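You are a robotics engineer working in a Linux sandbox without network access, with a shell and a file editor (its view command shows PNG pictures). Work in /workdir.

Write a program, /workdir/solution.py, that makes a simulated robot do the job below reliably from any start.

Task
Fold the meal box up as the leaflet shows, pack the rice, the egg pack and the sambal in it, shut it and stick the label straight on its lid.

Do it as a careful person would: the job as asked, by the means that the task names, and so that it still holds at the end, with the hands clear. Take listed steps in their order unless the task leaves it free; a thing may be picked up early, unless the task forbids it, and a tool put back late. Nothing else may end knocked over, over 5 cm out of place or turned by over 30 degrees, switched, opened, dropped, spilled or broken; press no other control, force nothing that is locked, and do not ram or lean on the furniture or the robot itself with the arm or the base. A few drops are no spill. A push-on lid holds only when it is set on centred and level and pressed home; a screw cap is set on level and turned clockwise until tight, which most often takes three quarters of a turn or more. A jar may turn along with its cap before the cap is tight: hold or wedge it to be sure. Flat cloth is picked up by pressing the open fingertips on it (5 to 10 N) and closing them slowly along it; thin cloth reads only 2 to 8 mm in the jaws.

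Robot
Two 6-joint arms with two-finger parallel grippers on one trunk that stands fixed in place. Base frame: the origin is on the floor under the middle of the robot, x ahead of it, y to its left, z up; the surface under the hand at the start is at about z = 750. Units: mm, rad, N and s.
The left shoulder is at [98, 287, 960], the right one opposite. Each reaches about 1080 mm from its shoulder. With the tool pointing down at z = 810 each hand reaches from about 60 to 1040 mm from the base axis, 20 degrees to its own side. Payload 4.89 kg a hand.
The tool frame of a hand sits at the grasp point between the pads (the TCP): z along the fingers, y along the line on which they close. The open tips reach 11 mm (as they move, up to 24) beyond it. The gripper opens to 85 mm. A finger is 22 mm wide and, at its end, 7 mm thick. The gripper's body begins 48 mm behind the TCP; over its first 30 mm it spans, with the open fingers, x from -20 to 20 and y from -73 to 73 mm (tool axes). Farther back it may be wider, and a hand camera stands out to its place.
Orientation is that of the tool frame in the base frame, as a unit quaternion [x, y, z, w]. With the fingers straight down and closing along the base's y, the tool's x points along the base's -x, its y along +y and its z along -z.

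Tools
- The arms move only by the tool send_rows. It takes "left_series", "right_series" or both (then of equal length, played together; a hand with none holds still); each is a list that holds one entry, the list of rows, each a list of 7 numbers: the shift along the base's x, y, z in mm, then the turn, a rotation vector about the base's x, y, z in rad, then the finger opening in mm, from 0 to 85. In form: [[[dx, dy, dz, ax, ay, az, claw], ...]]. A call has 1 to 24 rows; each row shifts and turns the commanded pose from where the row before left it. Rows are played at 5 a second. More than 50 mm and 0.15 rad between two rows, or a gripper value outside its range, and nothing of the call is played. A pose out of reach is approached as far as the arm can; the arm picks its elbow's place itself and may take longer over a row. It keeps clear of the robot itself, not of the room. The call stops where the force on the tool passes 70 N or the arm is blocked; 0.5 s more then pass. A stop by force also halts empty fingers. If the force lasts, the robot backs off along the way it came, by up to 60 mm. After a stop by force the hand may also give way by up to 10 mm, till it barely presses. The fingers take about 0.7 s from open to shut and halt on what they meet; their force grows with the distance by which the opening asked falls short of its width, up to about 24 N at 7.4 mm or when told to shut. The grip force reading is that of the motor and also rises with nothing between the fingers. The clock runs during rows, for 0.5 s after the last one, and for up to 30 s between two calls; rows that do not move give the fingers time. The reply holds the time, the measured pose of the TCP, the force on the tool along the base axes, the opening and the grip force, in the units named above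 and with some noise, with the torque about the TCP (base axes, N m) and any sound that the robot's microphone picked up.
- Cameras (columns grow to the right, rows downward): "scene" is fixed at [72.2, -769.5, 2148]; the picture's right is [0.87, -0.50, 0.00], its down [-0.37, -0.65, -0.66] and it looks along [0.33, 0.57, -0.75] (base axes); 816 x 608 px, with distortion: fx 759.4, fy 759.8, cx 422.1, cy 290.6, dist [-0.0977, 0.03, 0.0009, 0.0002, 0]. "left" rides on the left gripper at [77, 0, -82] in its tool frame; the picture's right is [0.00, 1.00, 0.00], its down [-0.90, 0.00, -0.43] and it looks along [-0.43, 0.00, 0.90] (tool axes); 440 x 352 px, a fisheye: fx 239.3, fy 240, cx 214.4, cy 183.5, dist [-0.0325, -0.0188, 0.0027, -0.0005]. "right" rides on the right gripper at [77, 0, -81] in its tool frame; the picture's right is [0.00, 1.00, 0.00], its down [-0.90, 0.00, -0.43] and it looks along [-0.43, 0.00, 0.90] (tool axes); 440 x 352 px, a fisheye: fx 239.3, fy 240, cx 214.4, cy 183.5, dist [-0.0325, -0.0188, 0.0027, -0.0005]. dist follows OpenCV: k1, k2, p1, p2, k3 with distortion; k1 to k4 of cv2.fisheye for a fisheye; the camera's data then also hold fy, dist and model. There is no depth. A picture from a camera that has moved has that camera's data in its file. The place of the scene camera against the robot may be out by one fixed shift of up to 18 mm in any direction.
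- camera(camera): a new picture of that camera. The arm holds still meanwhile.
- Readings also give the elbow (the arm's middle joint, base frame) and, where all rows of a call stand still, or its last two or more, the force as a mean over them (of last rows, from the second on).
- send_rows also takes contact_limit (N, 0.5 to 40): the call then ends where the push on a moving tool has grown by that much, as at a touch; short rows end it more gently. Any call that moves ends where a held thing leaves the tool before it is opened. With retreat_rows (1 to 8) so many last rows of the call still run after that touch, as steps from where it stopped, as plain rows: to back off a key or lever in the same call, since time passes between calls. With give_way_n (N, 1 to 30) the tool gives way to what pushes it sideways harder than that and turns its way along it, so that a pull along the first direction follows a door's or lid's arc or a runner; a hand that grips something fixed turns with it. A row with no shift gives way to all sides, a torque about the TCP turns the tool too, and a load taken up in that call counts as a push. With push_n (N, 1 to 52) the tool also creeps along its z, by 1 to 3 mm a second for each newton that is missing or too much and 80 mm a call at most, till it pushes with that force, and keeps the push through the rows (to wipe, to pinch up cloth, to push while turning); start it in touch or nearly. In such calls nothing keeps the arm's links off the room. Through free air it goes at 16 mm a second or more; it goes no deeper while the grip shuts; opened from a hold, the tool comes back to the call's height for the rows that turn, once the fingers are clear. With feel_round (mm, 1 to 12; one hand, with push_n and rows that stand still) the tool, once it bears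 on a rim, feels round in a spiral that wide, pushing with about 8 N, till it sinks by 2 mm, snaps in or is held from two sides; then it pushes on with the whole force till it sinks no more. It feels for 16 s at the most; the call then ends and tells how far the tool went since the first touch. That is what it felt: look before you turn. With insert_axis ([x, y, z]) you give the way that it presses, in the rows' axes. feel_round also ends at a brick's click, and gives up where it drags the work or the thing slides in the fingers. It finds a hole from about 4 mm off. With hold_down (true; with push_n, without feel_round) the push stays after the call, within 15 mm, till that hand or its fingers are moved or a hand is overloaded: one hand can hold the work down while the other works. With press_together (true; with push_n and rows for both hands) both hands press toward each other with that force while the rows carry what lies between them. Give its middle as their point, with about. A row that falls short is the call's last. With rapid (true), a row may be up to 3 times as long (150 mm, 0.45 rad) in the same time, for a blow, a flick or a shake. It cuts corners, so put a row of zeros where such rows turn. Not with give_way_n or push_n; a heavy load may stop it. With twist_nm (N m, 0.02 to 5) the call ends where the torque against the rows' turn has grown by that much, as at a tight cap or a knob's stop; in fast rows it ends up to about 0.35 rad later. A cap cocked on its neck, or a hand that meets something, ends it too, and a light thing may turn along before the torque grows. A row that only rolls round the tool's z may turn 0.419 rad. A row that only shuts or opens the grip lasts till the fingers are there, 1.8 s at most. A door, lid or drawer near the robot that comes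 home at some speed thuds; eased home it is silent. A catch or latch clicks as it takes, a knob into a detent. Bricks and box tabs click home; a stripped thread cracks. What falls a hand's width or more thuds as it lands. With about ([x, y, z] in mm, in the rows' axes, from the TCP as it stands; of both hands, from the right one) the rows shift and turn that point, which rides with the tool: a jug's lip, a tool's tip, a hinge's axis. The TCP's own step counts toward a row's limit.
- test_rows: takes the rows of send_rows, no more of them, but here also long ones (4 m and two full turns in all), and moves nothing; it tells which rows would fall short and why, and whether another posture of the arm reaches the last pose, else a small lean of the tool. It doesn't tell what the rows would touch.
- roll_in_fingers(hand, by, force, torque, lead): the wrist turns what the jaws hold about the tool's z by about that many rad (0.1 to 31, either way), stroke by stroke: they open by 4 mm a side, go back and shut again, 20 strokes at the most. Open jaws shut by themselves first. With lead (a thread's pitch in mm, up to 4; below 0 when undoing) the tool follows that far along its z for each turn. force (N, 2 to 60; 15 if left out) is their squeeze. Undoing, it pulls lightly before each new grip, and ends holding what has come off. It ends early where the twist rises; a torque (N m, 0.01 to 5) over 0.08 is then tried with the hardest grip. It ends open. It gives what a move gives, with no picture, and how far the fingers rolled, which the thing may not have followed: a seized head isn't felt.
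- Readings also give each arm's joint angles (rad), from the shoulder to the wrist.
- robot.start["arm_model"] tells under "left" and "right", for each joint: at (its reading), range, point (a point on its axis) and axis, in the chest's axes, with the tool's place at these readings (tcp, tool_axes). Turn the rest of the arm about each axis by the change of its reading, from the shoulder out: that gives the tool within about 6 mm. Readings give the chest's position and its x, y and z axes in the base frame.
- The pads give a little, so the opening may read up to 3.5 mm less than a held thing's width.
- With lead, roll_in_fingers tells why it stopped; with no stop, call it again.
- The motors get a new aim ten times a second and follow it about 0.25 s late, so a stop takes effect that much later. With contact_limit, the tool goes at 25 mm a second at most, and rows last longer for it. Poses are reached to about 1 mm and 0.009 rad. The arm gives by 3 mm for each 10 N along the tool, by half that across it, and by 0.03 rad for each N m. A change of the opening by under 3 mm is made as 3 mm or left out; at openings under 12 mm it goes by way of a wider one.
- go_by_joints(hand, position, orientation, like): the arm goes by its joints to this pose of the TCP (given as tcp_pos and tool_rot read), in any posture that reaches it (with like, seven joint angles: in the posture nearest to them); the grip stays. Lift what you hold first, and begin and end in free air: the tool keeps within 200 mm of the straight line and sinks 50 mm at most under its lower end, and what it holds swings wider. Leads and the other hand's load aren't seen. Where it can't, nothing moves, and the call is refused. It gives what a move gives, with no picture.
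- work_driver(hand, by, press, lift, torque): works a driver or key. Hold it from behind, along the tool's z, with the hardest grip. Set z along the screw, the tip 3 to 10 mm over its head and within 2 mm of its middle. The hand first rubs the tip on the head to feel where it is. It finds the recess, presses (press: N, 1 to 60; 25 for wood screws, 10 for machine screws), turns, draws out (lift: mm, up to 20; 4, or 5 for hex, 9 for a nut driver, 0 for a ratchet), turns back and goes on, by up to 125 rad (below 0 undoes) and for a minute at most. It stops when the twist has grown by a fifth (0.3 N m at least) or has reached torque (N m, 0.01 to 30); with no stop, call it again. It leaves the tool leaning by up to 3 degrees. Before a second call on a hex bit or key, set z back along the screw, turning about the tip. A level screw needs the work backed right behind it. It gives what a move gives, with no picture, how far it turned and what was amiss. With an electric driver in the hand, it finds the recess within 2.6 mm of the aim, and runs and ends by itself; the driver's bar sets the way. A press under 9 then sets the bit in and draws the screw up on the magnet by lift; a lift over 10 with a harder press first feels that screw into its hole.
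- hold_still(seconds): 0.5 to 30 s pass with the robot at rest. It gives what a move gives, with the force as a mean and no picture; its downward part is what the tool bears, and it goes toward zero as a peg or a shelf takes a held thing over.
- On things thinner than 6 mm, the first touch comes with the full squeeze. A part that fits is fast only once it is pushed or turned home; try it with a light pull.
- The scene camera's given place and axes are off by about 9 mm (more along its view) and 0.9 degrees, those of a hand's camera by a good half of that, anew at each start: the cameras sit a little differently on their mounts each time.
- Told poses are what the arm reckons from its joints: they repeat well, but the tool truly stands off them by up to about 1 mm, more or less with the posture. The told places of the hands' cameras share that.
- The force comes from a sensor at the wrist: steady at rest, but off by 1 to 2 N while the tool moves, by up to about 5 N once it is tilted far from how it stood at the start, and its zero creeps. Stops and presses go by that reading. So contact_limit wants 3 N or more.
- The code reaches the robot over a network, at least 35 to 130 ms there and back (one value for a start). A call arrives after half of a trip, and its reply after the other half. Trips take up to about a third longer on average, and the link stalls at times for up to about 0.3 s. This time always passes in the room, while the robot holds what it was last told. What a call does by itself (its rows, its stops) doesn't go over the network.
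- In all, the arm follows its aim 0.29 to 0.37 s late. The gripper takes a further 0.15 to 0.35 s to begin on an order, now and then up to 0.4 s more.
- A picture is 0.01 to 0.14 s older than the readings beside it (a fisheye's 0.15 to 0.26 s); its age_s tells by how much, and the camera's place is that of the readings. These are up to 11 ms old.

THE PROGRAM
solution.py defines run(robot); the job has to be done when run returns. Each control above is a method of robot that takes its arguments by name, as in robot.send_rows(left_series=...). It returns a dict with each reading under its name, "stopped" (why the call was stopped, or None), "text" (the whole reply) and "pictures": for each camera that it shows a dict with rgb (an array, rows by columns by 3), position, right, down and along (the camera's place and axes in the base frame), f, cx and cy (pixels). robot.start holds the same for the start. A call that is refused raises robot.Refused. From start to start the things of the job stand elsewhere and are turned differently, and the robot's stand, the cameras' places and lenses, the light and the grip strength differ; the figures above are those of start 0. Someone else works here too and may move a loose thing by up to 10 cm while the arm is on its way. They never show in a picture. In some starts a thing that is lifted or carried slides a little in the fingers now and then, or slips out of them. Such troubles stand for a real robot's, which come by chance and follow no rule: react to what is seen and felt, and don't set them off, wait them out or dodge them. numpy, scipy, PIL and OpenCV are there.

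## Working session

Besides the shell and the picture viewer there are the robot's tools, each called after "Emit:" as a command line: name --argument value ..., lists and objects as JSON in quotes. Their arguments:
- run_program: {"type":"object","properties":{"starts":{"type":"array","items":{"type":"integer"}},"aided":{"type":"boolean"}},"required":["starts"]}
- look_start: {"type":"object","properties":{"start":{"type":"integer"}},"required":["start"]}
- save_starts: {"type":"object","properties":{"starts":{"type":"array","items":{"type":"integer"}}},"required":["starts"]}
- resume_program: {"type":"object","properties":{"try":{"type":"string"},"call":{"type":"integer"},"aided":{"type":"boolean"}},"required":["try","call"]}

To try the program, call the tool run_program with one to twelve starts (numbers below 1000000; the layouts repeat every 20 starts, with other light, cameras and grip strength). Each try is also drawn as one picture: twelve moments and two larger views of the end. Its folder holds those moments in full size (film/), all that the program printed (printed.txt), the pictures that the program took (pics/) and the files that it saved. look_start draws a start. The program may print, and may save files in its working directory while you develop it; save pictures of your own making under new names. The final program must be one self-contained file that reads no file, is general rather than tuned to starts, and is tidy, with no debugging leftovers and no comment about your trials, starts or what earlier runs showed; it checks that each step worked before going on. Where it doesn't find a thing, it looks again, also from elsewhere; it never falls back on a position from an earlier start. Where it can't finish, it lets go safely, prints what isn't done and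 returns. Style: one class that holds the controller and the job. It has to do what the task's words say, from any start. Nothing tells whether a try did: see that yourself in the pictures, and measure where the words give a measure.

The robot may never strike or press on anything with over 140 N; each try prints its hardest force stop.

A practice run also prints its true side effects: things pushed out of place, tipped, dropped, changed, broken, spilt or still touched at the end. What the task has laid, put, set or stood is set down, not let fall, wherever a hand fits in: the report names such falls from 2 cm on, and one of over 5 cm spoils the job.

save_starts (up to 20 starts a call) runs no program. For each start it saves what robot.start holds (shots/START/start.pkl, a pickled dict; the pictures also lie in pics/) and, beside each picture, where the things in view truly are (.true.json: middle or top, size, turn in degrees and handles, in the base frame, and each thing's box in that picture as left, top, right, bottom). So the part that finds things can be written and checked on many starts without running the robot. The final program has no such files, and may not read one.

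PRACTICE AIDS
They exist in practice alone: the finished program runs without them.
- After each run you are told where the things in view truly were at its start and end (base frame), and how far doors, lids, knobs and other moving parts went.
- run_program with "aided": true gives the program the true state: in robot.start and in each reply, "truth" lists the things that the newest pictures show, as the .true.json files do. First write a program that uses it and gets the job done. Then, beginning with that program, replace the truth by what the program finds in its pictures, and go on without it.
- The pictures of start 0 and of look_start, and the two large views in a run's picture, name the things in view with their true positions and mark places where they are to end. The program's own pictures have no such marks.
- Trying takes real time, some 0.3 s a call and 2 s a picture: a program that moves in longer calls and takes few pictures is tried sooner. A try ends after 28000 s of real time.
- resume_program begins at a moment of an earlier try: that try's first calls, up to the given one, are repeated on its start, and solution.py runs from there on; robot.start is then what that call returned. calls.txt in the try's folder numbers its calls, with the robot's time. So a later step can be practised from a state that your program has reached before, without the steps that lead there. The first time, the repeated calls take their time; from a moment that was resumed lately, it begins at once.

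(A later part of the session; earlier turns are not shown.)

```bash
cd /workdir && wc -l job.py && sed -n 1,420p job.py
```

```text
1315 job.py
"""Folds a meal box from its flat blank, packs it, shuts it and sticks its label on.

Lengths are in mm and angles in degrees. The pose of a thing is x, y, z and its turn about the vertical.
The box's frame has its origin on the table under the middle of the base, and its axes ahead (toward the lid), left and up.
A target for a hand is a position, an orientation and an opening.
"""
import re
from functools import partial

import cv2
import numpy as np
from scipy.ndimage import binary_closing, binary_erosion, binary_fill_holes, map_coordinates
from scipy.spatial.transform import Rotation as Rot

LEFT, RIGHT = 1, -1
HAND = {LEFT: 'left', RIGHT: 'right'}
DOWN = np.diag([-1.0, 1.0, -1.0])
SHOULDER = (60, 420)
PADS = np.array([0, 30, 113])
PAD_LINES = [[(-10.8, 42.5, -12), (-10.8, 42.5, 5)], [(-6, 42.5, 11.4), (6, 42.5, 11.4)], [(9.5, 44, 10.1), (9.5, 48, 10.1)]]
LOOKOUTS = [(500, 310, 1080), (430, 190, 1100), (620, 430, 1050)]

TABLE, BOARD, FEEDER, CARD = 750.0, 8.0, 75.0, 2.6
HALF_U, HALF_V, WALL, LID_TOP = 60.4, 98.4, 73.0, 76.0
LABEL_V, BAND = -20.8, 36.5
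PINCH, LAY = 22.0, 36.0
# where the red band shows (ahead, left, turn) while the label hangs true over the lid
HANGING = (-9.0, 3.0, 4.0)
LOCKED = ('outer', 'top', 'inner', 'front ear', 'back ear')
# width in the jaws, lean of the hand toward the robot, place in the box (ahead, side)
FOOD = {'rice': (50, 18, 17.5, LEFT), 'egg pack': (48, 18, 22.5, RIGHT), 'sambal': (47, 0, -29, 0)}
# image in which the thing is dark, length and width, heights of its rims, their corner radius, share of them that must show
LOOKS = {'rice': ('not green', (79, 49), (6, 15), 10, 0.4), 'egg pack': ('not red', (70, 48), (1, 20), 3, 0.4),
         'sambal': ('dim', (47, 47), (19, 19), 23.5, 0.68), 'label': ('not red', (100, 17), (0, 0), 0.1, 0.45),
         'hanging label': ('not red', (100, 13), (0, 0), 0.1, 0.2)}

# Plan views in the box's frame of what must stay clear of the board and the feeder.
BODY = [(-135, -150), (-135, 150), (95, 150), (95, -150)]
FLAT_SIDE = [(-62, 100), (-62, 251), (62, 251), (62, 100)]
EDGE_FINGER = [(-12, 250), (-12, 276), (12, 276), (12, 250)]
WING_FINGER = [(225, 105), (225, 135), (252, 141), (266, 118)]
WING_HAND = [(200, 90), (200, 135), (322, 165), (333, 135), (310, 90)]
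EAR_HAND = [(118, 135), (150, 238), (116, 275), (60, 275), (-205, 208), (-130, 125)]
EAR_KNUCKLE = [(122, 135), (114, 258), (25, 256), (-118, 190), (-114, 135)]
SIDE_HAND = [(-24, 190), (-22, 338), (22, 338), (24, 190)]
HOLDER = [(-66, 205), (-66, 256), (66, 256), (66, 205)]
EAR_POSES = [((105, 139, 14), 47, 0), ((25, 133, 40), 52, 0), ((-112, 142, 90), 26, 16), ((-106, 140, 45), 28, 19)]
# working hand, its outline, the other hand's outline, its poses nearest to the shoulder (fingertip, lean sideways, lean toward the robot)
STAGES = {'right ears': (RIGHT, EAR_HAND, FLAT_SIDE, EAR_POSES), 'left ears': (LEFT, EAR_KNUCKLE, HOLDER, EAR_POSES),
          'left side': (LEFT, EDGE_FINGER, BODY, [((0, 255, 8), 22, 0)]), 'right side': (RIGHT, SIDE_HAND, BODY, [((0, 255, 8), 22, 0)]),
          'packing': (RIGHT, EDGE_FINGER, BODY, [((-80, 56, 110), 0, 54)])}


# -------------------------------------------------------------------- geometry
def rot(axis, degrees):
    return Rot.from_euler(axis, degrees, degrees=True).as_matrix()


def sin(degrees):
    return np.sin(np.radians(degrees))


def cos(degrees):
    return np.cos(np.radians(degrees))


def placed(points, pose):
    """Points of a thing's frame in the base frame."""
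    c, s = cos(pose[3]), sin(pose[3])
    return points @ np.array([[c, s, 0], [-s, c, 0], [0, 0, 1]]) + pose[:3]


def tool(turn=0.0, left=0.0, near=0.0):
    """Fingers down, turned about their own axis, the hand leaning to the left and toward the robot."""
    return rot('y', -near) @ rot('x', -left) @ rot('z', turn) @ DOWN


def tip_length(opening):
    """How far the fingertips reach beyond the TCP."""
    return 24 - 57 * (cos(6) - np.sqrt(1 - (opening / 114 - sin(6)) ** 2))


def finger_reach(direction, orientation):
    """How far the shut fingers' end stands out from their tip in a direction."""
    x, y, z = direction @ orientation
    return max(7 * abs(x) + 7 * abs(y) - 4 * z + 4 * np.hypot(x, z), 11 * abs(x) + 13 * abs(y) - 7 * z)


def chain(lengths, bends):
    """Reach and height of the lower free edge of a row of hinged panels."""
    a = np.cumsum(bends)
    return np.dot(lengths, cos(a)) + CARD / 2 * sin(a[-1]), np.dot(lengths, sin(a)) + CARD / 2 * (1 - cos(a[-1]))


def beside(angle, length, height, lean):
    """Where the shut fingers' tip stands, out from a flap's hinge, when they touch its outside."""
    up = np.arange(0.0, 42)
    half = np.where(up < 7, 3.7 + np.sqrt(3.3 ** 2 - np.maximum(3.3 - up, 0) ** 2), 13)
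    x = up * sin(lean) - half * cos(lean)
    z = height + up * cos(lean) + half * sin(lean)
    along = (z - CARD / 2 + CARD / 2 * cos(angle)) / sin(angle)
    face = along * cos(angle) + CARD / 2 * sin(angle)
    return np.max((face - x)[along <= length]), height


def outline(corners, spacing=15.0, side=LEFT):
    """Points along a closed polygon, mirrored for the right side."""
    corners = np.array(corners, float) * [1, side]
    return np.vstack([np.linspace(a, b, int(np.linalg.norm(b - a) / spacing) + 1, endpoint=False)
                      for a, b in zip(corners, np.roll(corners, -1, 0))])


def gap(points, poses, block):
    """Least distance from points of the box's plan to a rectangle (pose, half sizes), for each pose of the box."""
    middle, half = block
    z = np.exp(1j * np.radians(poses[:, 3:])) * (points @ [1, 1j]) + (poses[:, :2] - middle[:2]) @ [[1], [1j]]
    z = z * np.exp(-1j * np.radians(middle[3]))
    x, y = np.abs(z.real) - half[0], np.abs(z.imag) - half[1]
    return (np.hypot(np.maximum(x, 0), np.maximum(y, 0)) + np.minimum(np.maximum(x, y), 0)).min(1)


def arm_span(side, tip, left, near, poses):
    """Distance from the shoulder to the wrist, with the fingertip at a point of the box, for each pose of the box."""
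    fingers, turn = tool(0, left, near)[:, 2], np.exp(1j * np.radians(poses[:, 3] * side))
    wrist = np.array(tip) - 266 * fingers
    flat = poses[:, 0] + 1j * side * poses[:, 1] + turn * complex(*wrist[:2]) - complex(*SHOULDER)
    ahead = np.sqrt(np.maximum(abs(flat) ** 2 - 134 ** 2, 1))
    lean = (turn * complex(*fingers[:2]) * (ahead - 134j) / flat).real
    return abs(ahead + 1j * (wrist[2] - 210) + 100 * (fingers[2] - 1j * lean) / np.hypot(lean, fingers[2]))


# -------------------------------------------------------------------- the blank
def blank():
    """The blank's panels as they lie flat: parent, foot of the crease, outline."""
    def both_sides(corners):
        return corners + [(u, -v) for u, v in corners[::-1]]

    def both_ends(corners):
        return corners + [(-u, v) for u, v in corners[::-1]]

    panels = {'base': (None, None, both_sides([(-HALF_U, HALF_V), (HALF_U, HALF_V)])),
              'front': ('base', (-HALF_U, 0), both_sides([(-122, 4), (-126, 10), (-133.2, 13), (-133.2, 95), (-HALF_U, 95)])),
              'back': ('base', (HALF_U, 0), both_sides([(HALF_U, 95), (133.5, 95)])),
              'lid': ('back', (133.5, 0), both_sides([(133.5, 87), (251, 87)])),
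              'tuck': ('lid', (251, 0), both_sides([(251, 82), (299, 82), (311, 76.5), (317, 62)]))}
    ear = [(63, 95), (130.8, 95), (128.7, 127), (115.7, 150.4), (63, 150.4)]
    for side, hand in HAND.items():
        for name, parent, crease, corners in (
                ('front ear', 'front', 95, [(-u, v) for u, v in ear]), ('back ear', 'back', 95, ear),
                ('wing', 'lid', 86.9, [(134.4, 87), (142.4, 110), (157.8, 129.4), (184, 148.6), (198, 150.4), (220, 150.4), (243.7, 87)]),
                ('outer', 'base', HALF_V, both_ends([(61.6, HALF_V), (61.6, 171.3)])),
                ('top', hand + ' outer', 171.3, both_ends([(57.7, 171.3), (57.7, 178.2)])),
                ('inner', hand + ' top', 178.2, both_ends([(57.4, 178.2), (54.4, 248.2), (45, 248.2), (42.5, 251), (20, 251), (17.5, 248.2)]))):
            panels[f'{hand} {name}'] = parent, (0, side * crease), [(u, side * v) for u, v in corners]
    return panels


PANELS = blank()


def fold(shape, spacing):
    """Points along the rim of each panel, on both faces, in the box's frame; shape holds the creases' angles."""
    frames, rims = {}, {}
    for name, (parent, crease, corners) in PANELS.items():
        r, t = frames.get(parent, (np.eye(3), np.array([0, 0, CARD / 2])))
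        if parent:
            foot = np.array([*crease, 0.0])
            turn = Rot.from_rotvec(np.cross(np.sign(foot), [0, 0, shape.get(name, 0)]), degrees=True).as_matrix()
            r, t = r @ turn, t + r @ (foot - turn @ foot)
        frames[name] = r, t
        rim = outline(corners, spacing) @ r[:, :2].T + t
        rims[name] = np.array([rim - CARD / 2 * r[:, 2], rim + CARD / 2 * r[:, 2]])
    return rims


def firm(shape):
    """The panels whose place is sure, as they lie flat or are locked."""
    def flat(name):
        return name is None or (not shape.get(name) and flat(PANELS[name][0]))

    locked = [hand for hand in HAND.values() if shape.get(hand + ' outer', 0) > 80]
    return ([name for name in PANELS if flat(name)]
            + [f'{hand} {part}' for hand in locked for part in LOCKED]
            + ['front', 'back'] * (len(locked) == 2) + ['lid', 'tuck', 'left wing', 'right wing'] * (shape.get('lid', 0) > 85))


def prism(length, width, low, high, corner):
    """Rims of a block with rounded corners."""
    angles = np.add.outer([0, 90, 180, 270], np.linspace(5, 85, 5)).ravel()
    ring = np.stack([cos(angles), sin(angles)], 1)
    rim = outline(corner * ring + np.sign(ring) * [length / 2 - corner, width / 2 - corner], 5)
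    return {'block': np.array([np.insert(rim, 2, z, axis=1) for z in (low, high)])}


# -------------------------------------------------------------------- pictures
def project(view, points, mount=None):
    """Pixels of points; mount is the camera's shift, and its turn about the pads, from its told place."""
    mount = view['mount'] if mount is None else mount
    p = ((points - view['position']) @ view['axes'] - PADS - mount[:3]) @ Rot.from_rotvec(mount[3:], degrees=True).as_matrix() + PADS
    radius = np.hypot(p[..., :1], p[..., 1:2]) + 1e-9
    angle = np.arctan2(radius, p[..., 2:])
    bent = angle * (1 + np.polyval([*view['dist'][::-1], 0], np.minimum(angle, 1.2) ** 2))
    return p[..., :2] / radius * bent * [view['f'], view['fy']] + [view['cx'], view['cy']]


def sample(image, pixels):
    return map_coordinates(image, [pixels[..., 1], pixels[..., 0]], order=1, output=float)


def paint(view, polygons, scale=1):
    mask = np.zeros(np.array(view['free'].shape) // scale, np.uint8)
    for pixels in polygons:
        cv2.fillPoly(mask, [np.int32(((pixels + 0.5) / scale - 0.5) * 16)], 1, shift=4)
    return mask


def hand_balls(opening):
    """Balls (x, y, z, radius) in the tool frame that cover a hand's fingers, and its body."""
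    half = opening / 2
    knots = np.array([(half + 5, 8, 13), (half + 7, 40, 15), (half + 17, 55, 20), (np.interp(opening, [0, 85], [38, 52]), 88, 27)])
    finger = np.vstack([np.linspace(a, b, 6) for a, b in zip(knots, knots[1:])])
    fingers = [(0, side * y, tip_length(opening) - up, radius) for side in HAND for y, up, radius in finger]
    body = [(0, 0, -z, 48) for z in range(95, 300, 30)] + [(80, 0, -100, 34)]
    return np.array(fingers + [(0, y, -72, 24) for y in (-20, 0, 20)]), np.array(body)


def table_tint(rgb):
    """The picture's colour of the grey table, which is the least yellow of its large areas."""
    pixels = cv2.blur(rgb.astype(np.float32), (5, 5)).reshape(-1, 3)
    pixels = pixels[(pixels.min(1) > 70) & (pixels.max(1) < 230)]
    warmth = np.log(pixels[:, 0] / pixels[:, 2])
    counts, bins = np.histogram(warmth, np.arange(-0.4, 0.6, 0.02))
    first = np.argmax(counts > 0.25 * counts.max())
    grey = pixels[abs(warmth - bins[first + np.argmax(counts[first:first + 3])] - 0.01) < 0.03].mean(0)
    return grey / grey.mean()


def make_view(picture, side, hands, tint, mount):
    """A picture with the images that tell the things apart, and the mask of what the hands leave free."""
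    view = dict(picture, side=side, hand=hands[side][:2], mount=mount, axes=np.array([picture[k] for k in ('right', 'down', 'along')]).T)
    raw = cv2.GaussianBlur(picture['rgb'].astype(np.float32), (0, 0), 0.7)
    view['colour'] = colour = (raw / tint + 3).astype(np.float32)
    red, green, blue = np.log(colour).transpose(2, 0, 1)
    limit = np.interp(raw[..., :2].mean(2), [40, 140, 210, 235, 255], [0.15, 0.09, 0.075, 0.045, -0.04])
    view['table'] = np.clip(0.5 + (limit - red + blue) / 0.09, 0, 1)
    for key, excess in (('not green', (green - red - 0.15) / 0.24), ('not red', (red - 2 * green + blue - 0.25) / 0.4)):
        view[key] = np.clip(0.5 - excess, 0, 1) * ~binary_erosion(binary_fill_holes(binary_closing(excess > 0, iterations=2)))
    view['dim'] = -2 * blue
    view['free'] = free = np.zeros(red.shape, np.uint8)
    cv2.circle(free, (int(view['cx']), int(view['cy'])), int(0.95 * view['f']), 1, -1)
    for hand, (position, axes, opening) in hands.items():
        fingers, body = hand_balls(opening)
        balls = fingers if hand == side else np.vstack([fingers, body])
        middles = position + balls[:, :3] @ axes.T
        radii = view['f'] * np.arcsin(np.minimum(balls[:, 3] / np.linalg.norm(middles - view['position'], axis=1), 1))
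        for pixel, radius in zip(project(view, middles), radii):
            cv2.circle(free, tuple(map(int, pixel)), int(radius), 0, -1)
    view['coarse'] = {k: cv2.resize(view['table'] * free, None, fx=1 / k, fy=1 / k, interpolation=cv2.INTER_AREA) for k in (2, 4)}
    return view


def pad_view(view):
    """The view in the frame of its own hand."""
    position, axes = view['hand']
    return dict(view, position=(view['position'] - position) @ axes, axes=axes.T @ view['axes'],
                free=np.ones_like(view['free']), light=np.log(view['colour'].sum(2)) / 0.8)


def pad_edges(view, pose):
    """Points on the outline of the open pads in their own camera, and the outward steps there."""
    lines = np.array([np.linspace(a, b, 10) * [1, side, 1] for side in HAND for a, b in PAD_LINES])
    along = np.gradient(project(view, placed(lines, pose)), axis=1)
    steps = along[..., ::-1] * [1, -1] / np.linalg.norm(along, axis=2, keepdims=True) * np.sign(lines[..., 1:2])
    return lines.reshape(-1, 3), steps.reshape(-1, 2)


def silhouette(rims, sure, view, pose):
    """Points of the sure parts on a thing's outline in a picture, and the outward steps there (a pixel or a millimetre)."""
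    pixels = {name: project(view, placed(rim, pose)) for name, rim in rims.items()}
    cover = paint(view, [face for name in sure for face in pixels[name]])
    cover |= cv2.dilate(paint(view, [face for name in rims if name not in sure for face in pixels[name]]), np.ones((9, 9)))
    clear = view['free'] * (1 - cover)
    found = []
    for name in sure:
        points, ahead = (rims[name] + np.roll(rims[name], -1, 1)) / 2, np.roll(pixels[name], -1, 1)
        along, faces = (ahead - pixels[name]).mean(0), (ahead + pixels[name]) / 2
        length = np.linalg.norm(along, axis=1, keepdims=True) + 1e-9
        stretch = np.maximum(view['f'] / np.linalg.norm(placed(points[0], pose) - view['position'], axis=1, keepdims=True), 1)
        for way in (1, -1):
            step = way * along[:, ::-1] * [1, -1] / length * stretch
            outer = np.argmax((faces * step).sum(2), 0), np.arange(len(step))
            keep = np.min([sample(image, faces[outer] + k * step) for image, k in ((clear, 2.5), (clear, 5), (view['free'], -4))], 0) > 0.7
            found.append(np.hstack([points[outer], step])[keep & (length[:, 0] > 1.5)])
    found = np.vstack(found)
    return found[:, :3], found[:, 3:]


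def find_edges(view, outside, pixels, steps, reach):
    """Where the image named outside rises along each outward step, and whether it does."""
    offsets = np.arange(-reach - 4, reach + 4.1, 0.5)
    line = pixels[:, None] + offsets[:, None] * steps[:, None]
    kernel = np.array([[-1] * 6 + [-0.6, -0.3, 0, 0.3, 0.6] + [1] * 6]) / 6.9
    rise = cv2.filter2D(sample(view[outside], line), -1, kernel)[:, 8:-8]
    best = np.arange(len(pixels)), np.argmax(rise * (1 - 0.3 * (offsets[8:-8] / reach) ** 2), 1)
    edges = line[:, 8:-8][best]
    seen = (rise[best] > 0.45) & (sample(view['free'], edges + 3 * steps) * sample(view['free'], edges - 3 * steps) > 0.9)
    offsets = np.arange(-2.5, 2.6, 0.25)
    line = edges[:, None] + offsets[:, None] * steps[:, None]
    slope = sum(np.gradient(sample(view['colour'][..., k], line), axis=1) ** 2 for k in range(3)) * np.hanning(len(offsets)) + 1e-12
    return edges + steps * (slope @ offsets / slope.sum(1))[:, None], seen


def track(views, outside, edge_points, pose, spread, reaches):
    """Fits a pose to the edges in the pictures and, if spread has twelve more entries, also the cameras' mounts.

    Returns the pose, the share of the outline that was found, and how far the pose may be off.
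    """
    mounts = {view['side']: view['mount'] for view in views}
    x = np.concatenate([pose] + [mounts.get(side, np.zeros(6)) for side in HAND])
    basis = np.eye(16)[np.flatnonzero(spread)] * np.pad(spread, (0, 16 - len(spread)))
    change = np.zeros(len(basis))
    for reach in reaches:
        slopes, misses, seen = [], [], []
        for view in views:
            points, steps = edge_points(view, x[:4])
            if len(points) == 0:
                continue
            mount = slice(4, 10) if view['side'] == LEFT else slice(10, 16)
            pixels = [project(view, placed(points, y[:4]), y[mount]) for y in (x, *(x + basis / 100))]
            edges, found = find_edges(view, outside, pixels[0], steps, reach)
            across = steps / (steps ** 2).sum(1, keepdims=True)
            slopes.append(100 * ((pixels[1:] - pixels[0]) * across).sum(2).T)
            misses.append(((edges - pixels[0]) * across).sum(1))
            seen.append(found)
        if not seen:
            return pose, 0.0, np.inf
        slopes, misses, seen = np.vstack(slopes), np.concatenate(misses), np.concatenate(seen)
        step = np.zeros(len(basis))
        for width in (reach, reach / 2, reach / 3, reach / 4, reach / 4):
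            weights = seen / (1 + ((misses - slopes @ step) / width) ** 2) ** 2 / 4
            step = np.linalg.solve(slopes.T * weights @ slopes + np.eye(len(basis)), slopes.T * weights @ misses - change)
        change, x = change + step, x + step @ basis
        for side, mount in mounts.items():
            mount[:] = x[4:10] if side == LEFT else x[10:]
    fits = seen & (abs(misses - slopes @ step) < 1.6)
    found, whole = (slopes.T * k @ slopes / 4 + np.eye(len(basis)) for k in (fits, 1))
    doubt = np.sqrt(np.diag(basis.T @ np.linalg.inv(found) @ basis))
    return x[:4], np.linalg.eigvals(np.linalg.solve(whole, found)).real.min(), np.max(doubt[:4] * [1, 1, 0, 2])


def contrast(views, rims, pose, scale):
    """How much table shows just outside the box's outline, less what shows inside it."""
    points = placed(np.vstack([rim.mean(0) for rim in rims.values()]), pose)
    ends = np.cumsum([rim.shape[1] for rim in rims.values()])
    total = 0.0
    for view in views:
        mask = paint(view, np.split(project(view, points), ends[:-1]), scale)
        total += (view['coarse'][scale] * (cv2.dilate(mask, np.ones((5, 5))) - 2.0 * mask)).sum()
    return total


def search(views, rims, pose, reach):
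    """The likeliest poses of the box within reach of a pose."""
    def best(middle, ranges, steps, count):
        grid = np.meshgrid(*(np.arange(-(r // s), r // s + 1) * s for r, s in zip(ranges, steps)))
        poses = middle + np.insert(np.stack(grid, -1).reshape(-1, 3), 2, 0, axis=1)
        return poses[np.argsort([-contrast(views, rims, p, 4) for p in poses])[:count]]

    coarse = np.array([24.0, 24.0, 9.0])
    found = best(pose, (reach, reach, 45), coarse, 5)
    for k in (2, 3, 5):
        found = [best(p, coarse / k, coarse / k, 1)[0] for p in found]
    return sorted(found, key=lambda p: -contrast(views, rims, p, 4))


def spots(view, outside, middle, reach, size, turns):
    """Poses of the likeliest dark patches of this length and width on a level plane."""
    steps = np.arange(-reach, reach, 3.0)
    grid = middle + np.stack(np.meshgrid(steps, steps, 0), -1)[:, :, 0]
    pixels = project(view, grid)
    seen = np.float32(sample(view['free'], pixels) > 0.5)
    value = seen * np.float32(sample(view[outside], pixels))
    span = 3 * np.arange(-(size[0] // 5) - 5, size[0] // 5 + 6)
    scores = []
    for turn in turns:
        z = (span + 1j * span[:, None]) * np.exp(-1j * np.radians(turn))
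        out = np.maximum(abs(z.real) - size[0] / 2, abs(z.imag) - size[1] / 2) if size[0] > size[1] else abs(z) - size[0] / 2
        means = []
        for area in (out < -1, (out > 2) & (out < 14)):
            total, share = (cv2.filter2D(image, -1, np.float32(area / area.sum()), borderType=cv2.BORDER_CONSTANT) for image in (value, seen))
            means.append(np.where(share > 0.6, total / np.maximum(share, 0.6), np.nan))
        scores.append(np.nan_to_num(means[1] - means[0]))
    best = np.max(scores, 0)
    peaks = sorted(map(tuple, np.argwhere((best > 0.25) & (best == cv2.dilate(best, np.ones((15, 15)))))), key=lambda k: -best[k])
    return [np.array([*grid[k], turns[np.argmax([score[k] for score in scores])]]) for k in peaks[:6]]


def recognise(views, name, middle, reach, turns=range(0, 180, 6)):
    """The pose of a food, or of the label's red band, on the level of middle and within reach of it; None if it does not show."""
    outside, size, heights, corner, least = LOOKS[name]
    edge_points, oblong = partial(silhouette, prism(*size, *heights, corner), ['block']), size[0] > size[1]
    for pose in spots(views[0], outside, middle + [0, 0, np.mean(heights)], reach, size, turns if oblong else [0]):
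        pose[2] = middle[2]
        pose, support, doubt = track(views, outside, edge_points, pose, [10, 10, 0, 8 * oblong], (8, 4, 3))
        if support > least and doubt < 7:
            return pose
    return None


class Job:
    """The controller and the job. A step that goes wrong raises RuntimeError and is done again."""

    def __init__(self, robot):
        self.robot, self.state = robot, robot.start
        self.troubles = (RuntimeError, robot.Refused)
        self.aim = {s: self.pose(s) for s in HAND}
        self.grip = {s: self.opening(s) for s in HAND}
        self.mounts = {s: np.zeros(6) for s in HAND}
        self.tints = {s: [] for s in HAND}
        self.views, self.shape, self.taken, self.laid, self.clicks = [], {}, set(), set(), 0
```

```bash
cd /workdir && sed -n 420,860p job.py
```

```text
        self.views, self.shape, self.taken, self.laid, self.clicks = [], {}, set(), set(), 0
        self.box = np.array([520.0, 20.0, TABLE, 0.0])
        self.board = self.feeder = self.feeder_foot = self.nearest_x = None

    # ---------------------------------------------------------------- moving
    @property
    def origin(self):
        return np.array([*self.box[:2], TABLE])

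    @property
    def axes(self):
        return rot('z', self.box[3])

    def read(self, side, what):
        return np.array(self.state[f'{HAND[side]}_{what}'], float)

    def pose(self, side):
        return self.read(side, 'tcp_pos'), Rot.from_quat(self.read(side, 'tool_rot')).as_matrix()

    def opening(self, side):
        return float(np.clip(self.read(side, 'gripper_width'), 0, 85))

    def tip(self, side):
        """The measured place of the fingertips in the box's frame."""
        p, r = self.pose(side)
        return (p + r[:, 2] * tip_length(self.grip[side]) - self.origin) @ self.axes

    def at(self, point, orientation, opening=0.0, across=0.0):
        """The target that puts the fingertips, or a point across from them, at a point of the box's frame."""
        r = self.axes @ orientation
        return self.origin + self.axes @ np.array(point, float) - r @ [0, across, tip_length(opening)], r, opening

    def shifted(self, target, shift):
        return (target[0] + self.axes @ np.array(shift, float), *target[1:])

    def by(self, side, shift, opening=None):
        return self.shifted((*self.aim[side], self.grip[side] if opening is None else opening), shift)

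    def overlook(self, side):
        return self.at([-10, 240 * side, 230], tool(-90 * side, left=15 * side), 85)

    def send(self, rows, **options):
        self.state = self.robot.send_rows(**{HAND[s] + '_series': [r] for s, r in rows.items()}, **options)
        self.clicks += self.state['text'].count('click')
        return self.state['stopped']

    def rows(self, side, way, step, turn):
        """The rows that take a hand through a list of targets, each of which may name its own step, and the targets after each row."""
        (p0, r0), rows, targets = self.aim[side], [], []
        if Rot.from_matrix(way[0][1] @ r0.T).magnitude() > 2.3:
            way = [((p0 + way[0][0]) / 2, DOWN, way[0][2])] + way
        for p, r, opening, *pace in way:
            d, w = p - p0, Rot.from_matrix(r @ r0.T).as_rotvec()
            n = int(max(1, np.ceil(np.linalg.norm(d) / (pace[0] if pace else step)), np.ceil(np.linalg.norm(w) / turn)))
            rows += [[*map(float, d / n), *map(float, w / n), float(opening)]] * n
            targets += [(p0 + d * k / n, Rot.from_rotvec(w * k / n).as_matrix() @ r0, opening) for k in range(1, n + 1)]
            p0, r0 = p, r
        return rows, targets

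    def move(self, ways, step=48.0, turn=0.145, rest=0, **options):
        """Takes the hands through their lists of targets; tells whether a touch ended that early."""
        plans = {s: self.rows(s, way, step, turn) for s, way in ways.items()}
        count = max(len(rows) for rows, _ in plans.values()) + rest
        padded = {s: rows + [[0.0] * 6 + rows[-1][6:]] * (count - len(rows)) for s, (rows, _) in plans.items()}
        for first in range(0, count, 24):
            stopped = self.send({s: rows[first:first + 24] for s, rows in padded.items()}, **options)
            row = stopped and re.search(r'row (\d+)', self.state['text'])
            done = first + (int(row[1]) if row else 24)
            remaining = {s: targets[min(done, len(targets)) - 1:] for s, (_, targets) in plans.items()}
            shortfall = max(self.settle(s, targets[0], stopped) for s, targets in remaining.items())
            if stopped and 'left the tool' in stopped:
                return self.move(remaining, rest=rest, **options)
            if stopped and 'as much as was asked' in stopped:
                return True
            if stopped or shortfall > 25:
                raise RuntimeError(stopped or 'a pose is out of reach')
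        return False

    def settle(self, side, target, stopped):
        """Keeps the record of a hand's commanded pose true; returns how far the hand is from its target."""
        shortfall = np.linalg.norm(target[0] - self.pose(side)[0])
        adrift = shortfall > (2.2 if np.linalg.norm(self.read(side, 'force')) < 4 else 25)
        self.aim[side], self.grip[side] = self.pose(side) if stopped or adrift else target[:2], target[2]
        return shortfall

    def push(self, side, direction, force, rows=8, **options):
        self.send({side: [[0.0] * 6 + [float(self.grip[side])]] * rows}, push_n=force,
                  insert_axis=[float(x) for x in self.axes @ direction], **options)
        self.aim[side] = self.pose(side)

    def lean_on(self, side, direction, force, zero=0.0):
        """Moves a hand on step by step till it presses with this force; no step is long enough to overshoot it."""
        way = self.axes @ direction
        stiffness = np.interp(abs(way @ self.aim[side][1][:, 2]), [0, 1], [6.7, 3.8])
        for _ in range(12):
            missing = force + (self.read(side, 'force') - zero) @ way
            if missing < 1 + force / 20:
                return
            self.move({side: [self.by(side, np.multiply(direction, missing / stiffness))]}, step=1.5, rest=2)

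    def withdraw(self, side, shift, opening=None):
        self.move({side: [self.by(side, shift, opening)]}, rest=1)
        self.aim[side] = self.pose(side)

    def let_go(self, side):
        self.withdraw(side, [0, 0, 22], min(self.grip[side] + 4, 85) if self.grip[side] else 0)

    def wait(self, seconds):
        self.state = self.robot.hold_still(seconds=seconds)

    def note(self, text):
        pass

    def stand_clear(self):
        """Draws each hand back along its fingers, up and sideways, from wherever a step has left it."""
        for side in sorted(HAND, key=lambda s: -self.tip(s)[2]):
            (p, r), (_, v, z) = self.pose(side), self.tip(side)
            opening = 50 if z > 180 else self.opening(side)
            back = self.shifted((p - 60 * r[:, 2], r, opening), [0, 0, 10])
            up = self.shifted(back, [0, 0, max(130 - z + 60 * r[2, 2], 0)])
            self.aim[side] = p, r
            for way in ([(p, r, opening), back], [up, self.shifted(up, [0, side * max(215 - v * side, 0), 0])]):
                try:
                    self.move({side: way}, step=20, rest=1)
                except self.troubles as trouble:
                    print(f'While drawing back: {trouble}')

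    # ---------------------------------------------------------------- looking
    def look(self, *sides):
        hands = {s: (*self.pose(s), self.opening(s)) for s in HAND}
        self.views = []
        for side in sides or HAND:
            picture = self.robot.camera(camera=HAND[side])['pictures'][HAND[side]]
            if len(self.tints[side]) < 5:
                self.tints[side].append(table_tint(picture['rgb']))
            give = [0, 0, 0.09 * max(self.read(side, 'force')[2] - 3, 0)]
            picture = dict(picture, position=np.add(picture['position'], give))
            self.views.append(make_view(picture, side, hands, np.median(self.tints[side], 0), self.mounts[side]))
        return self.views

    def fit(self, views, guess, spread=(15, 15, 0, 5), reaches=(12, 6, 3, 3)):
        return track(views, 'table', partial(silhouette, fold(self.shape, 6), firm(self.shape)), guess, spread, reaches)[:2]

    def locate(self, reach=120):
        """Finds the box in new pictures; returns how far its edges are from where they were taken to be, or None if it does not show."""
        pose, support = self.fit(self.look(), self.box)
        if support < 0.5:
            for guess in search(self.views, fold(self.shape, 40), self.box, reach)[:2]:
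                other = self.fit(self.views, guess)
                if other[1] > max(support + 0.15, 0.45):
                    pose, support = other
        self.note(f'L{support:.2f}')
        if support < 0.33:
            return None
        shift, self.box = np.linalg.norm((pose - self.box) * [1, 1, 0, 2]), pose
        return shift

    def lookouts(self, *sides):
        """Takes the hands to one high place after another."""
        for place in LOOKOUTS:
            self.move({s: [(np.multiply(place, [1, s, 1]), DOWN, 85)] for s in sides}, rest=1)
            yield place

    def hunt(self, side, name, height):
        """The pose of a thing at about this height over the table, on a hand's half of it."""
        for _ in self.lookouts(side):
            pose = recognise(self.look(side), name, np.array([620, 280 * side, self.box[2] + height]), 330)
            if pose is not None and not self.in_box(pose, 25):
                return pose
        raise RuntimeError(f'the {name} is not to be seen')

    def stand_off(self):
        """Takes both hands to their places beside the box, and finds it."""
        for _ in range(3):
            self.move({s: [self.overlook(s)] for s in HAND})
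            shift = self.locate()
            if shift is not None and shift < 30:
                return
            if shift is None and all(self.locate(240) is None for _ in self.lookouts(*HAND)):
                break
        raise RuntimeError('the box is not to be seen')

    def gauge(self, panel):
        """Measures a crease's angle in the last pictures; where they leave it open, the expected angle stands."""
        expected = self.shape.get(panel, 0)
        self.note(f'G{panel}')
        return max(np.arange(-25, 101, 2.5), key=lambda angle: contrast(self.views, fold({**self.shape, panel: angle}, 40), self.box, 2)
                   - 0.3 * abs(angle - expected))

    def approach(self, hover):
        """Takes the hands to their places over the box, and follows if it has been moved meanwhile."""
        self.move(hover())
        for _ in range(3):
            if (self.locate() or 0) < 8:
                return
            self.move({s: way[-1:] for s, way in hover().items()})
        raise RuntimeError('the box does not stay in its place')

    def hold(self, side, force):
        """Presses the box on the table, and makes sure that it is where the hand expected it."""
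        self.push(side, [0, 0, -1], force, hold_down=True)
        self.note('held')
        if (self.locate() or 0) > 16:
            raise RuntimeError('the box has been moved')

    def survey(self):
        """Finds the blank and learns from it how the cameras sit on the hands; finds the board and the feeder."""
        self.look()
        for _ in self.lookouts(*HAND):
            self.box = search(self.look(), fold({}, 40), np.array([520, 20, TABLE, 0]), 240)[0]
            if self.calibrate():
                break
        else:
            raise RuntimeError('the blank is not to be seen')
        self.nearest_x = self.box[0] - 25
        rice, egg = (self.hunt(LEFT, name, BOARD) for name in ('rice', 'egg pack'))
        self.board = np.array([*(egg + 0.05 * (egg - rice))[:3], egg[3] + 90]), (138, 62)
        label = self.label_pose(self.hunt(RIGHT, 'label', FEEDER))
        self.feeder, self.feeder_foot = ((np.append(placed([ahead, 0, 0], label), label[3]), (half, 60)) for ahead, half in ((25, 71), (41, 55)))
        self.note('surveyed')

    def calibrate(self):
        """Fits the cameras' mounts to their own pads and to the blank; tells whether all pictures agree."""
        views = []
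        for side in HAND:
            self.mounts[side][:] = 0
            self.move({-side: [self.at([0, -330 * side, 280], tool(60 * side), 85)]})
            for point, r in (([90, 20, 330], tool(-10 * side)), ([60, 70, 230], tool(-90 * side)),
                             ([30, 150, 130], tool(-75 * side, left=35 * side)), ([-20, 60, 130], tool(0, near=25))):
                self.move({side: [self.at(np.multiply(point, [1, side, 1]), r, 85)]}, rest=1)
                views += self.look(side)
        self.move({s: [self.overlook(s)] for s in HAND})
        track([pad_view(v) for v in views], 'light', pad_edges, np.zeros(4), [0] * 4 + [5, 5, 8, 0, 0, 0] * 2, (24, 12, 6, 3, 3))
        self.box, _ = self.fit(views, self.box, [30, 30, 1, 10] + [0.4, 0.4, 0.8, 0.5, 0.5, 0.5] * 2, (16, 10, 5, 3, 3))
        supports = [self.fit([view], self.box, (8, 8, 0, 3), (3,))[1] for view in views]
        self.note(f'calibrated {np.round(supports, 2).tolist()}')
        return min(supports) > 0.2

    @staticmethod
    def label_pose(band):
        """The pose of the label's middle, turned toward its red band, which lies on the side away from the robot."""
        pose = np.array([*band[:3], band[3] % 180 - 90])
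        return np.append(placed([-BAND, 0, 0], pose), pose[3])

    # ---------------------------------------------------------------- making room
    def wing_trouble(self, side):
        """How far a hand lacks room or reach at its wing of the flat lid."""
        room = min(gap(outline(hand, side=side), self.box[None], block)[0] for hand, block in ((WING_FINGER, self.board), (WING_HAND, self.feeder)))
        way = np.linalg.norm(placed([290, 125 * side, 0], self.box)[:2] - np.multiply(SHOULDER, [1, side]))
        return 3 * max(8 - room, 0) + max(way - 800, 0) / 5

    def turn_blank(self):
        """Pushes the left side flap toward the robot, which swings the lid away from the feeder."""
        start, r = np.array([76, 205, 0]), tool(-90)
        self.approach(lambda: {LEFT: [self.at(start + [0, 0, 110], r)]})
        self.move({LEFT: [self.at(start + [0, 0, 3], r)]}, rest=1)
        self.push(LEFT, [0, 0, -1], 3, rows=6)
        self.move({LEFT: [self.by(LEFT, [-75, 0, 0])]}, step=6, rest=1, push_n=3)
        self.aim[LEFT] = self.pose(LEFT)
        self.move({LEFT: [self.by(LEFT, [8, 0, 3]), self.by(LEFT, [10, 0, 80])]})
        self.stand_off()
        self.note('blank turned')

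    def best_place(self, stage):
        """The way to a place for the box where the given stage, and if possible the later ones, can be done."""
        grid = np.meshgrid(self.nearest_x + np.arange(0, 171, 10), np.arange(-160, 221, 10), self.box[2], np.arange(-30, 31, 5))
        poses = np.vstack([self.box, np.stack(grid, -1).reshape(-1, 4)])
        x, y, _, turn = poses.T
        cost = (np.maximum(520 - x, 0) / 15) ** 2 + (np.maximum(x - 620, 0) / 30) ** 2 + (np.maximum(abs(y) - 50, 0) / 40) ** 2 + (turn / 7) ** 2
        cost += np.abs(poses - self.box) @ [0.005, 0.005, 0, 0.02] + 7 * (np.arange(len(poses)) > 0)
        blocks = {LEFT: self.board, RIGHT: self.feeder}

        def crowding(points, block):
            return (np.maximum(24 - gap(points, poses, block), 0) / 3) ** 2

        for name in list(STAGES)[list(STAGES).index(stage):]:
            side, hand, holder, tight = STAGES[name]
            cramp = (np.maximum(195 - np.min([arm_span(side, *pose, poses) for pose in tight], 0), 0) / 5) ** 2
            cost += (1 if name == stage else 0.03) * (cramp + crowding(outline(hand, side=side), blocks[side])
                                                      + crowding(outline(holder, side=-side), blocks[-side]))
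        lying = np.vstack([outline(BODY)] + [outline(FLAT_SIDE, side=s) for s in HAND if self.shape.get(HAND[s] + ' outer', 0) < 80])
        cost += crowding(lying, self.board) + crowding(lying, self.feeder_foot)
        for i in np.argsort(cost):
            if i == 0:
                return []
            for detour in (0, 30, 60, 90):
                half = (self.box + poses[i]) / 2
                half[0] = max(half[0] - detour, self.nearest_x)
                way = np.vstack([np.linspace(self.box, half, 7), np.linspace(half, poses[i], 7)])
                gaps = [gap(lying, way, block) for block in (self.board, self.feeder_foot)]
                if all(g.min() >= min(g[0], 15) - 2 for g in gaps):
                    return [half, poses[i]]

    def make_room(self, stage):
        """Slides the box by its upright tuck flap to where the hands have room for a stage of the work."""
        r = tool(90, near=-4)
        for _ in range(2):
            places = self.best_place(stage)
            if not places:
                return
            ahead = max(HALF_U + 240 * cos(self.gauge('back')) - 5, 79)
            self.approach(lambda: {RIGHT: [self.at([70, -190, 290], r, 85), self.at([ahead + 5, 0, 290], r, 85)]})
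            self.move({RIGHT: [self.at([ahead, 0, 228], r, 85)]})
            self.move({RIGHT: [self.at([79, 0, 215], r)]}, rest=4)
            self.note('tuck held')
            way = []
            for place in places:
                self.box = place
                way.append(self.at([79, 0, 215], r))
            self.move({RIGHT: way, LEFT: [self.overlook(LEFT)]}, step=15, turn=0.06, rest=1)
            self.leave_tuck(RIGHT)
            self.stand_off()
            self.note('slid')
            if np.linalg.norm((self.box - places[-1]) * [1, 1, 0, 2]) < 14:
                return

    def leave_tuck(self, side):
        self.move({side: [self.by(side, [0, 0, 2], 60)]}, rest=1)
        self.move({side: [self.by(side, [3, 0, 65]), self.by(side, [-10, 195 * side, 65])]})

    # ---------------------------------------------------------------- folding
    def catch_edge(self, side, inward, force):
        """Lands the shut fingers beside a flat flap and presses them against its cut edge."""
        zero = self.read(side, 'force')
        if self.move({side: [self.by(side, [0, 0, -7.5])]}, step=0.7, contact_limit=3):
            self.push(side, [0, 0, -1], 4, rows=5)
        else:
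            self.move({side: [self.by(side, [0, 0, 3])]})
        self.note('landed')
        self.lean_on(side, inward, force, zero)
        self.note('edge')

    def hold_base(self, side, hover, r):
        """One hand presses the base on the table while the other one waits over its start."""
        lean = tool(-90 * side, left=30 * side)
        self.approach(lambda: {side: [self.at([-22, 70 * side, 110], lean, 30)], -side: [self.at(hover, r)]})
        self.move({side: [self.at([-22, 0, 10], lean, 30)]})
        self.hold(side, 32)

    def hold_flat_side(self, side):
        r = tool(-90 * side, left=3 * side)
        self.approach(lambda: {side: [self.at([-25, 225 * side, 110], r, 80)]})
        self.move({side: [self.at([0, 228 * side, 8], r, 80)]})
        self.hold(side, 28)

    def release(self, holder):
        self.let_go(holder)
        self.move({s: [self.by(s, [0, 20 * s, 80])] for s in HAND})

    def behind_lid(self, side, angle, radius=176, sideways=120, lead=0.0):
        """The target that touches the lid's outside when the back wall stands at this angle."""
        lean = np.interp(angle, [30, 70], [10, 0])
        x, z = beside(angle, radius, radius * sin(angle) - np.interp(angle, [30, 90], [28, 22]) * sin(max(angle, 90)), lean)
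        return self.at([HALF_U + x - lead, sideways * side, z], tool(-90 * side, left=side * np.interp(sideways, [114, 120], [0, 12]), near=-lean))

    def before_front(self, side, angle, lead=0.0):
        """The target that touches the front wall's outside when it stands at this angle."""
        lean = np.interp(angle, [50, 120], [22, 5])
        x, z = beside(angle, WALL, WALL * sin(angle) - 16 * sin(max(angle, 90)), lean)
        return self.at([-HALF_U - x + lead, -50 * side, z], tool(-90 * side, near=lean))

    def lift_back(self):
        """Lifts the lid by the cut edge of a wing, twice, till the back wall keeps enough of a bend for a finger to get behind it."""
        def arc(first, angles):
            x0, z0 = chain([WALL, 98], [first, 0])
            points = [chain([WALL, 98], [a, min(0.7 * (a - first), 13)]) for a in angles]
            return [self.by(side, [x - x0, 0, z - z0]) for x, z in points]

        flat = self.shape.get('back', 0) < 5
        for _ in range(3):
            if flat and min(map(self.wing_trouble, HAND)) > 16:
                self.turn_blank()
        side = min((RIGHT, LEFT), key=self.wing_trouble)
        edge, normal = np.array([231.5, 120 * side, 0]), np.array([0.944, 0.33 * side, 0])
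        r, way = tool(-70.7 * side), []
        self.hold_base(-side, edge + 13 * normal + [0, 0, 110], r)
        if flat:
            self.move({side: [self.at(edge + 13 * normal + [0, 0, 3], r)]}, rest=1)
            self.catch_edge(side, -normal, 11)
            way = arc(0, (1, 2.5, 5, 8, 12, 16, 20, 25, 30, 35, 40, 44))
            self.shape['back'] = 10
            self.move({side: way}, step=15, rest=5)
            self.note('back lift')
        start, r = edge + 17 * normal + [0, 0, 3], tool(-70.7 * side, near=-10)
        outside = self.at(start + [8, 0, 60], r)
        self.move({side: way[::-1][1:5] + [outside, self.at(start, r)]}, step=25)
        self.push(side, -normal, 5, rows=9)
        self.note('edge again')
        way = arc(7, (9, 12, 16, 21, 27, 34, 42, 50, 58, 66, 74, 80))
        self.move({side: way}, step=20)
        self.note('back lift 2')
        self.move({side: way[::-1][1:9] + [outside]}, step=30)
        self.shape['back'] = 28
        self.release(-side)

    def fold_back(self):
        """Bends the back wall far past upright, so that it springs back to about upright."""
        side = min((RIGHT, LEFT), key=self.wing_trouble)
        back = partial(self.behind_lid, side)
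        self.hold_flat_side(-side)
        first = back(22, 176, 114, -6)
        self.move({side: [self.shifted(first, [0, 80 * side, 140]), self.shifted(first, [20, 10 * side, 90]), first]})
        path = [(a, 176, 114, 3) for a in (28, 36, 45, 55, 65, 75, 85, 95, 105, 115)]
        path += [(122, 160, 80), (128, 125, 30), (134, 103, -15), (143, 103, -15), (151, 103, -15), (157, 103, -15)]
        self.shape.update({'back': 85, 'left back ear': -20, 'right back ear': -20})
        self.move({side: [back(*p) for p in path]}, step=25)
        self.wait(4)
        self.note('back held')
        self.move({side: [back(*p) for p in path[::-1][3:11]]}, step=35)
        self.withdraw(side, [15, 70 * side, 0])
        self.release(-side)

    def lift_front(self):
        self.make_room('right ears')
        r = tool(90)
        self.hold_base(LEFT, [-147, -120, 110], r)
        self.move({RIGHT: [self.at([-147, -22, 40], r), self.at([-147, -22, 3], r)]}, rest=1)
        self.catch_edge(RIGHT, [1, 0, 0], 15)
        self.shape['front'] = 19
        self.move({RIGHT: [self.by(RIGHT, [75 * (1 - cos(a)), 0, WALL * sin(a)]) for a in range(3, 49, 3)]})
        self.note('front lift')
        self.withdraw(RIGHT, [-34, 0, -12])
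        self.move({RIGHT: [self.at([-147, -120, 90], r)]})
        self.release(LEFT)

    def fold_front(self):
        front = partial(self.before_front, RIGHT)
        self.hold_flat_side(LEFT)
        first = front(19, -10)
        self.move({RIGHT: [self.shifted(first, [10, -170, 130]), self.shifted(first, [0, 0, 70]), first]})
        path = [(19, 3), (26, 3), (33, 3), (41, 2), (50, 1)] + [(a, 0) for a in (60, 70, 80, 90, 100, 110, 120, 131, 141, 150, 158)]
        self.shape.update({'front': 85, 'left front ear': -11, 'right front ear': -11})
        self.move({RIGHT: [front(*p) for p in path]}, step=15)
        self.wait(4)
        self.note('front held')
        self.move({RIGHT: [front(a) for a in (130, 115, 100, 85, 72)]}, step=20)
        self.move({RIGHT: [self.at([-120, 0, 110], tool(90)), self.at([-100, -200, 130], tool(90))]})
        self.release(LEFT)

    def fold_ears(self, side):
        def ear(end, angle, short=0.0):
```

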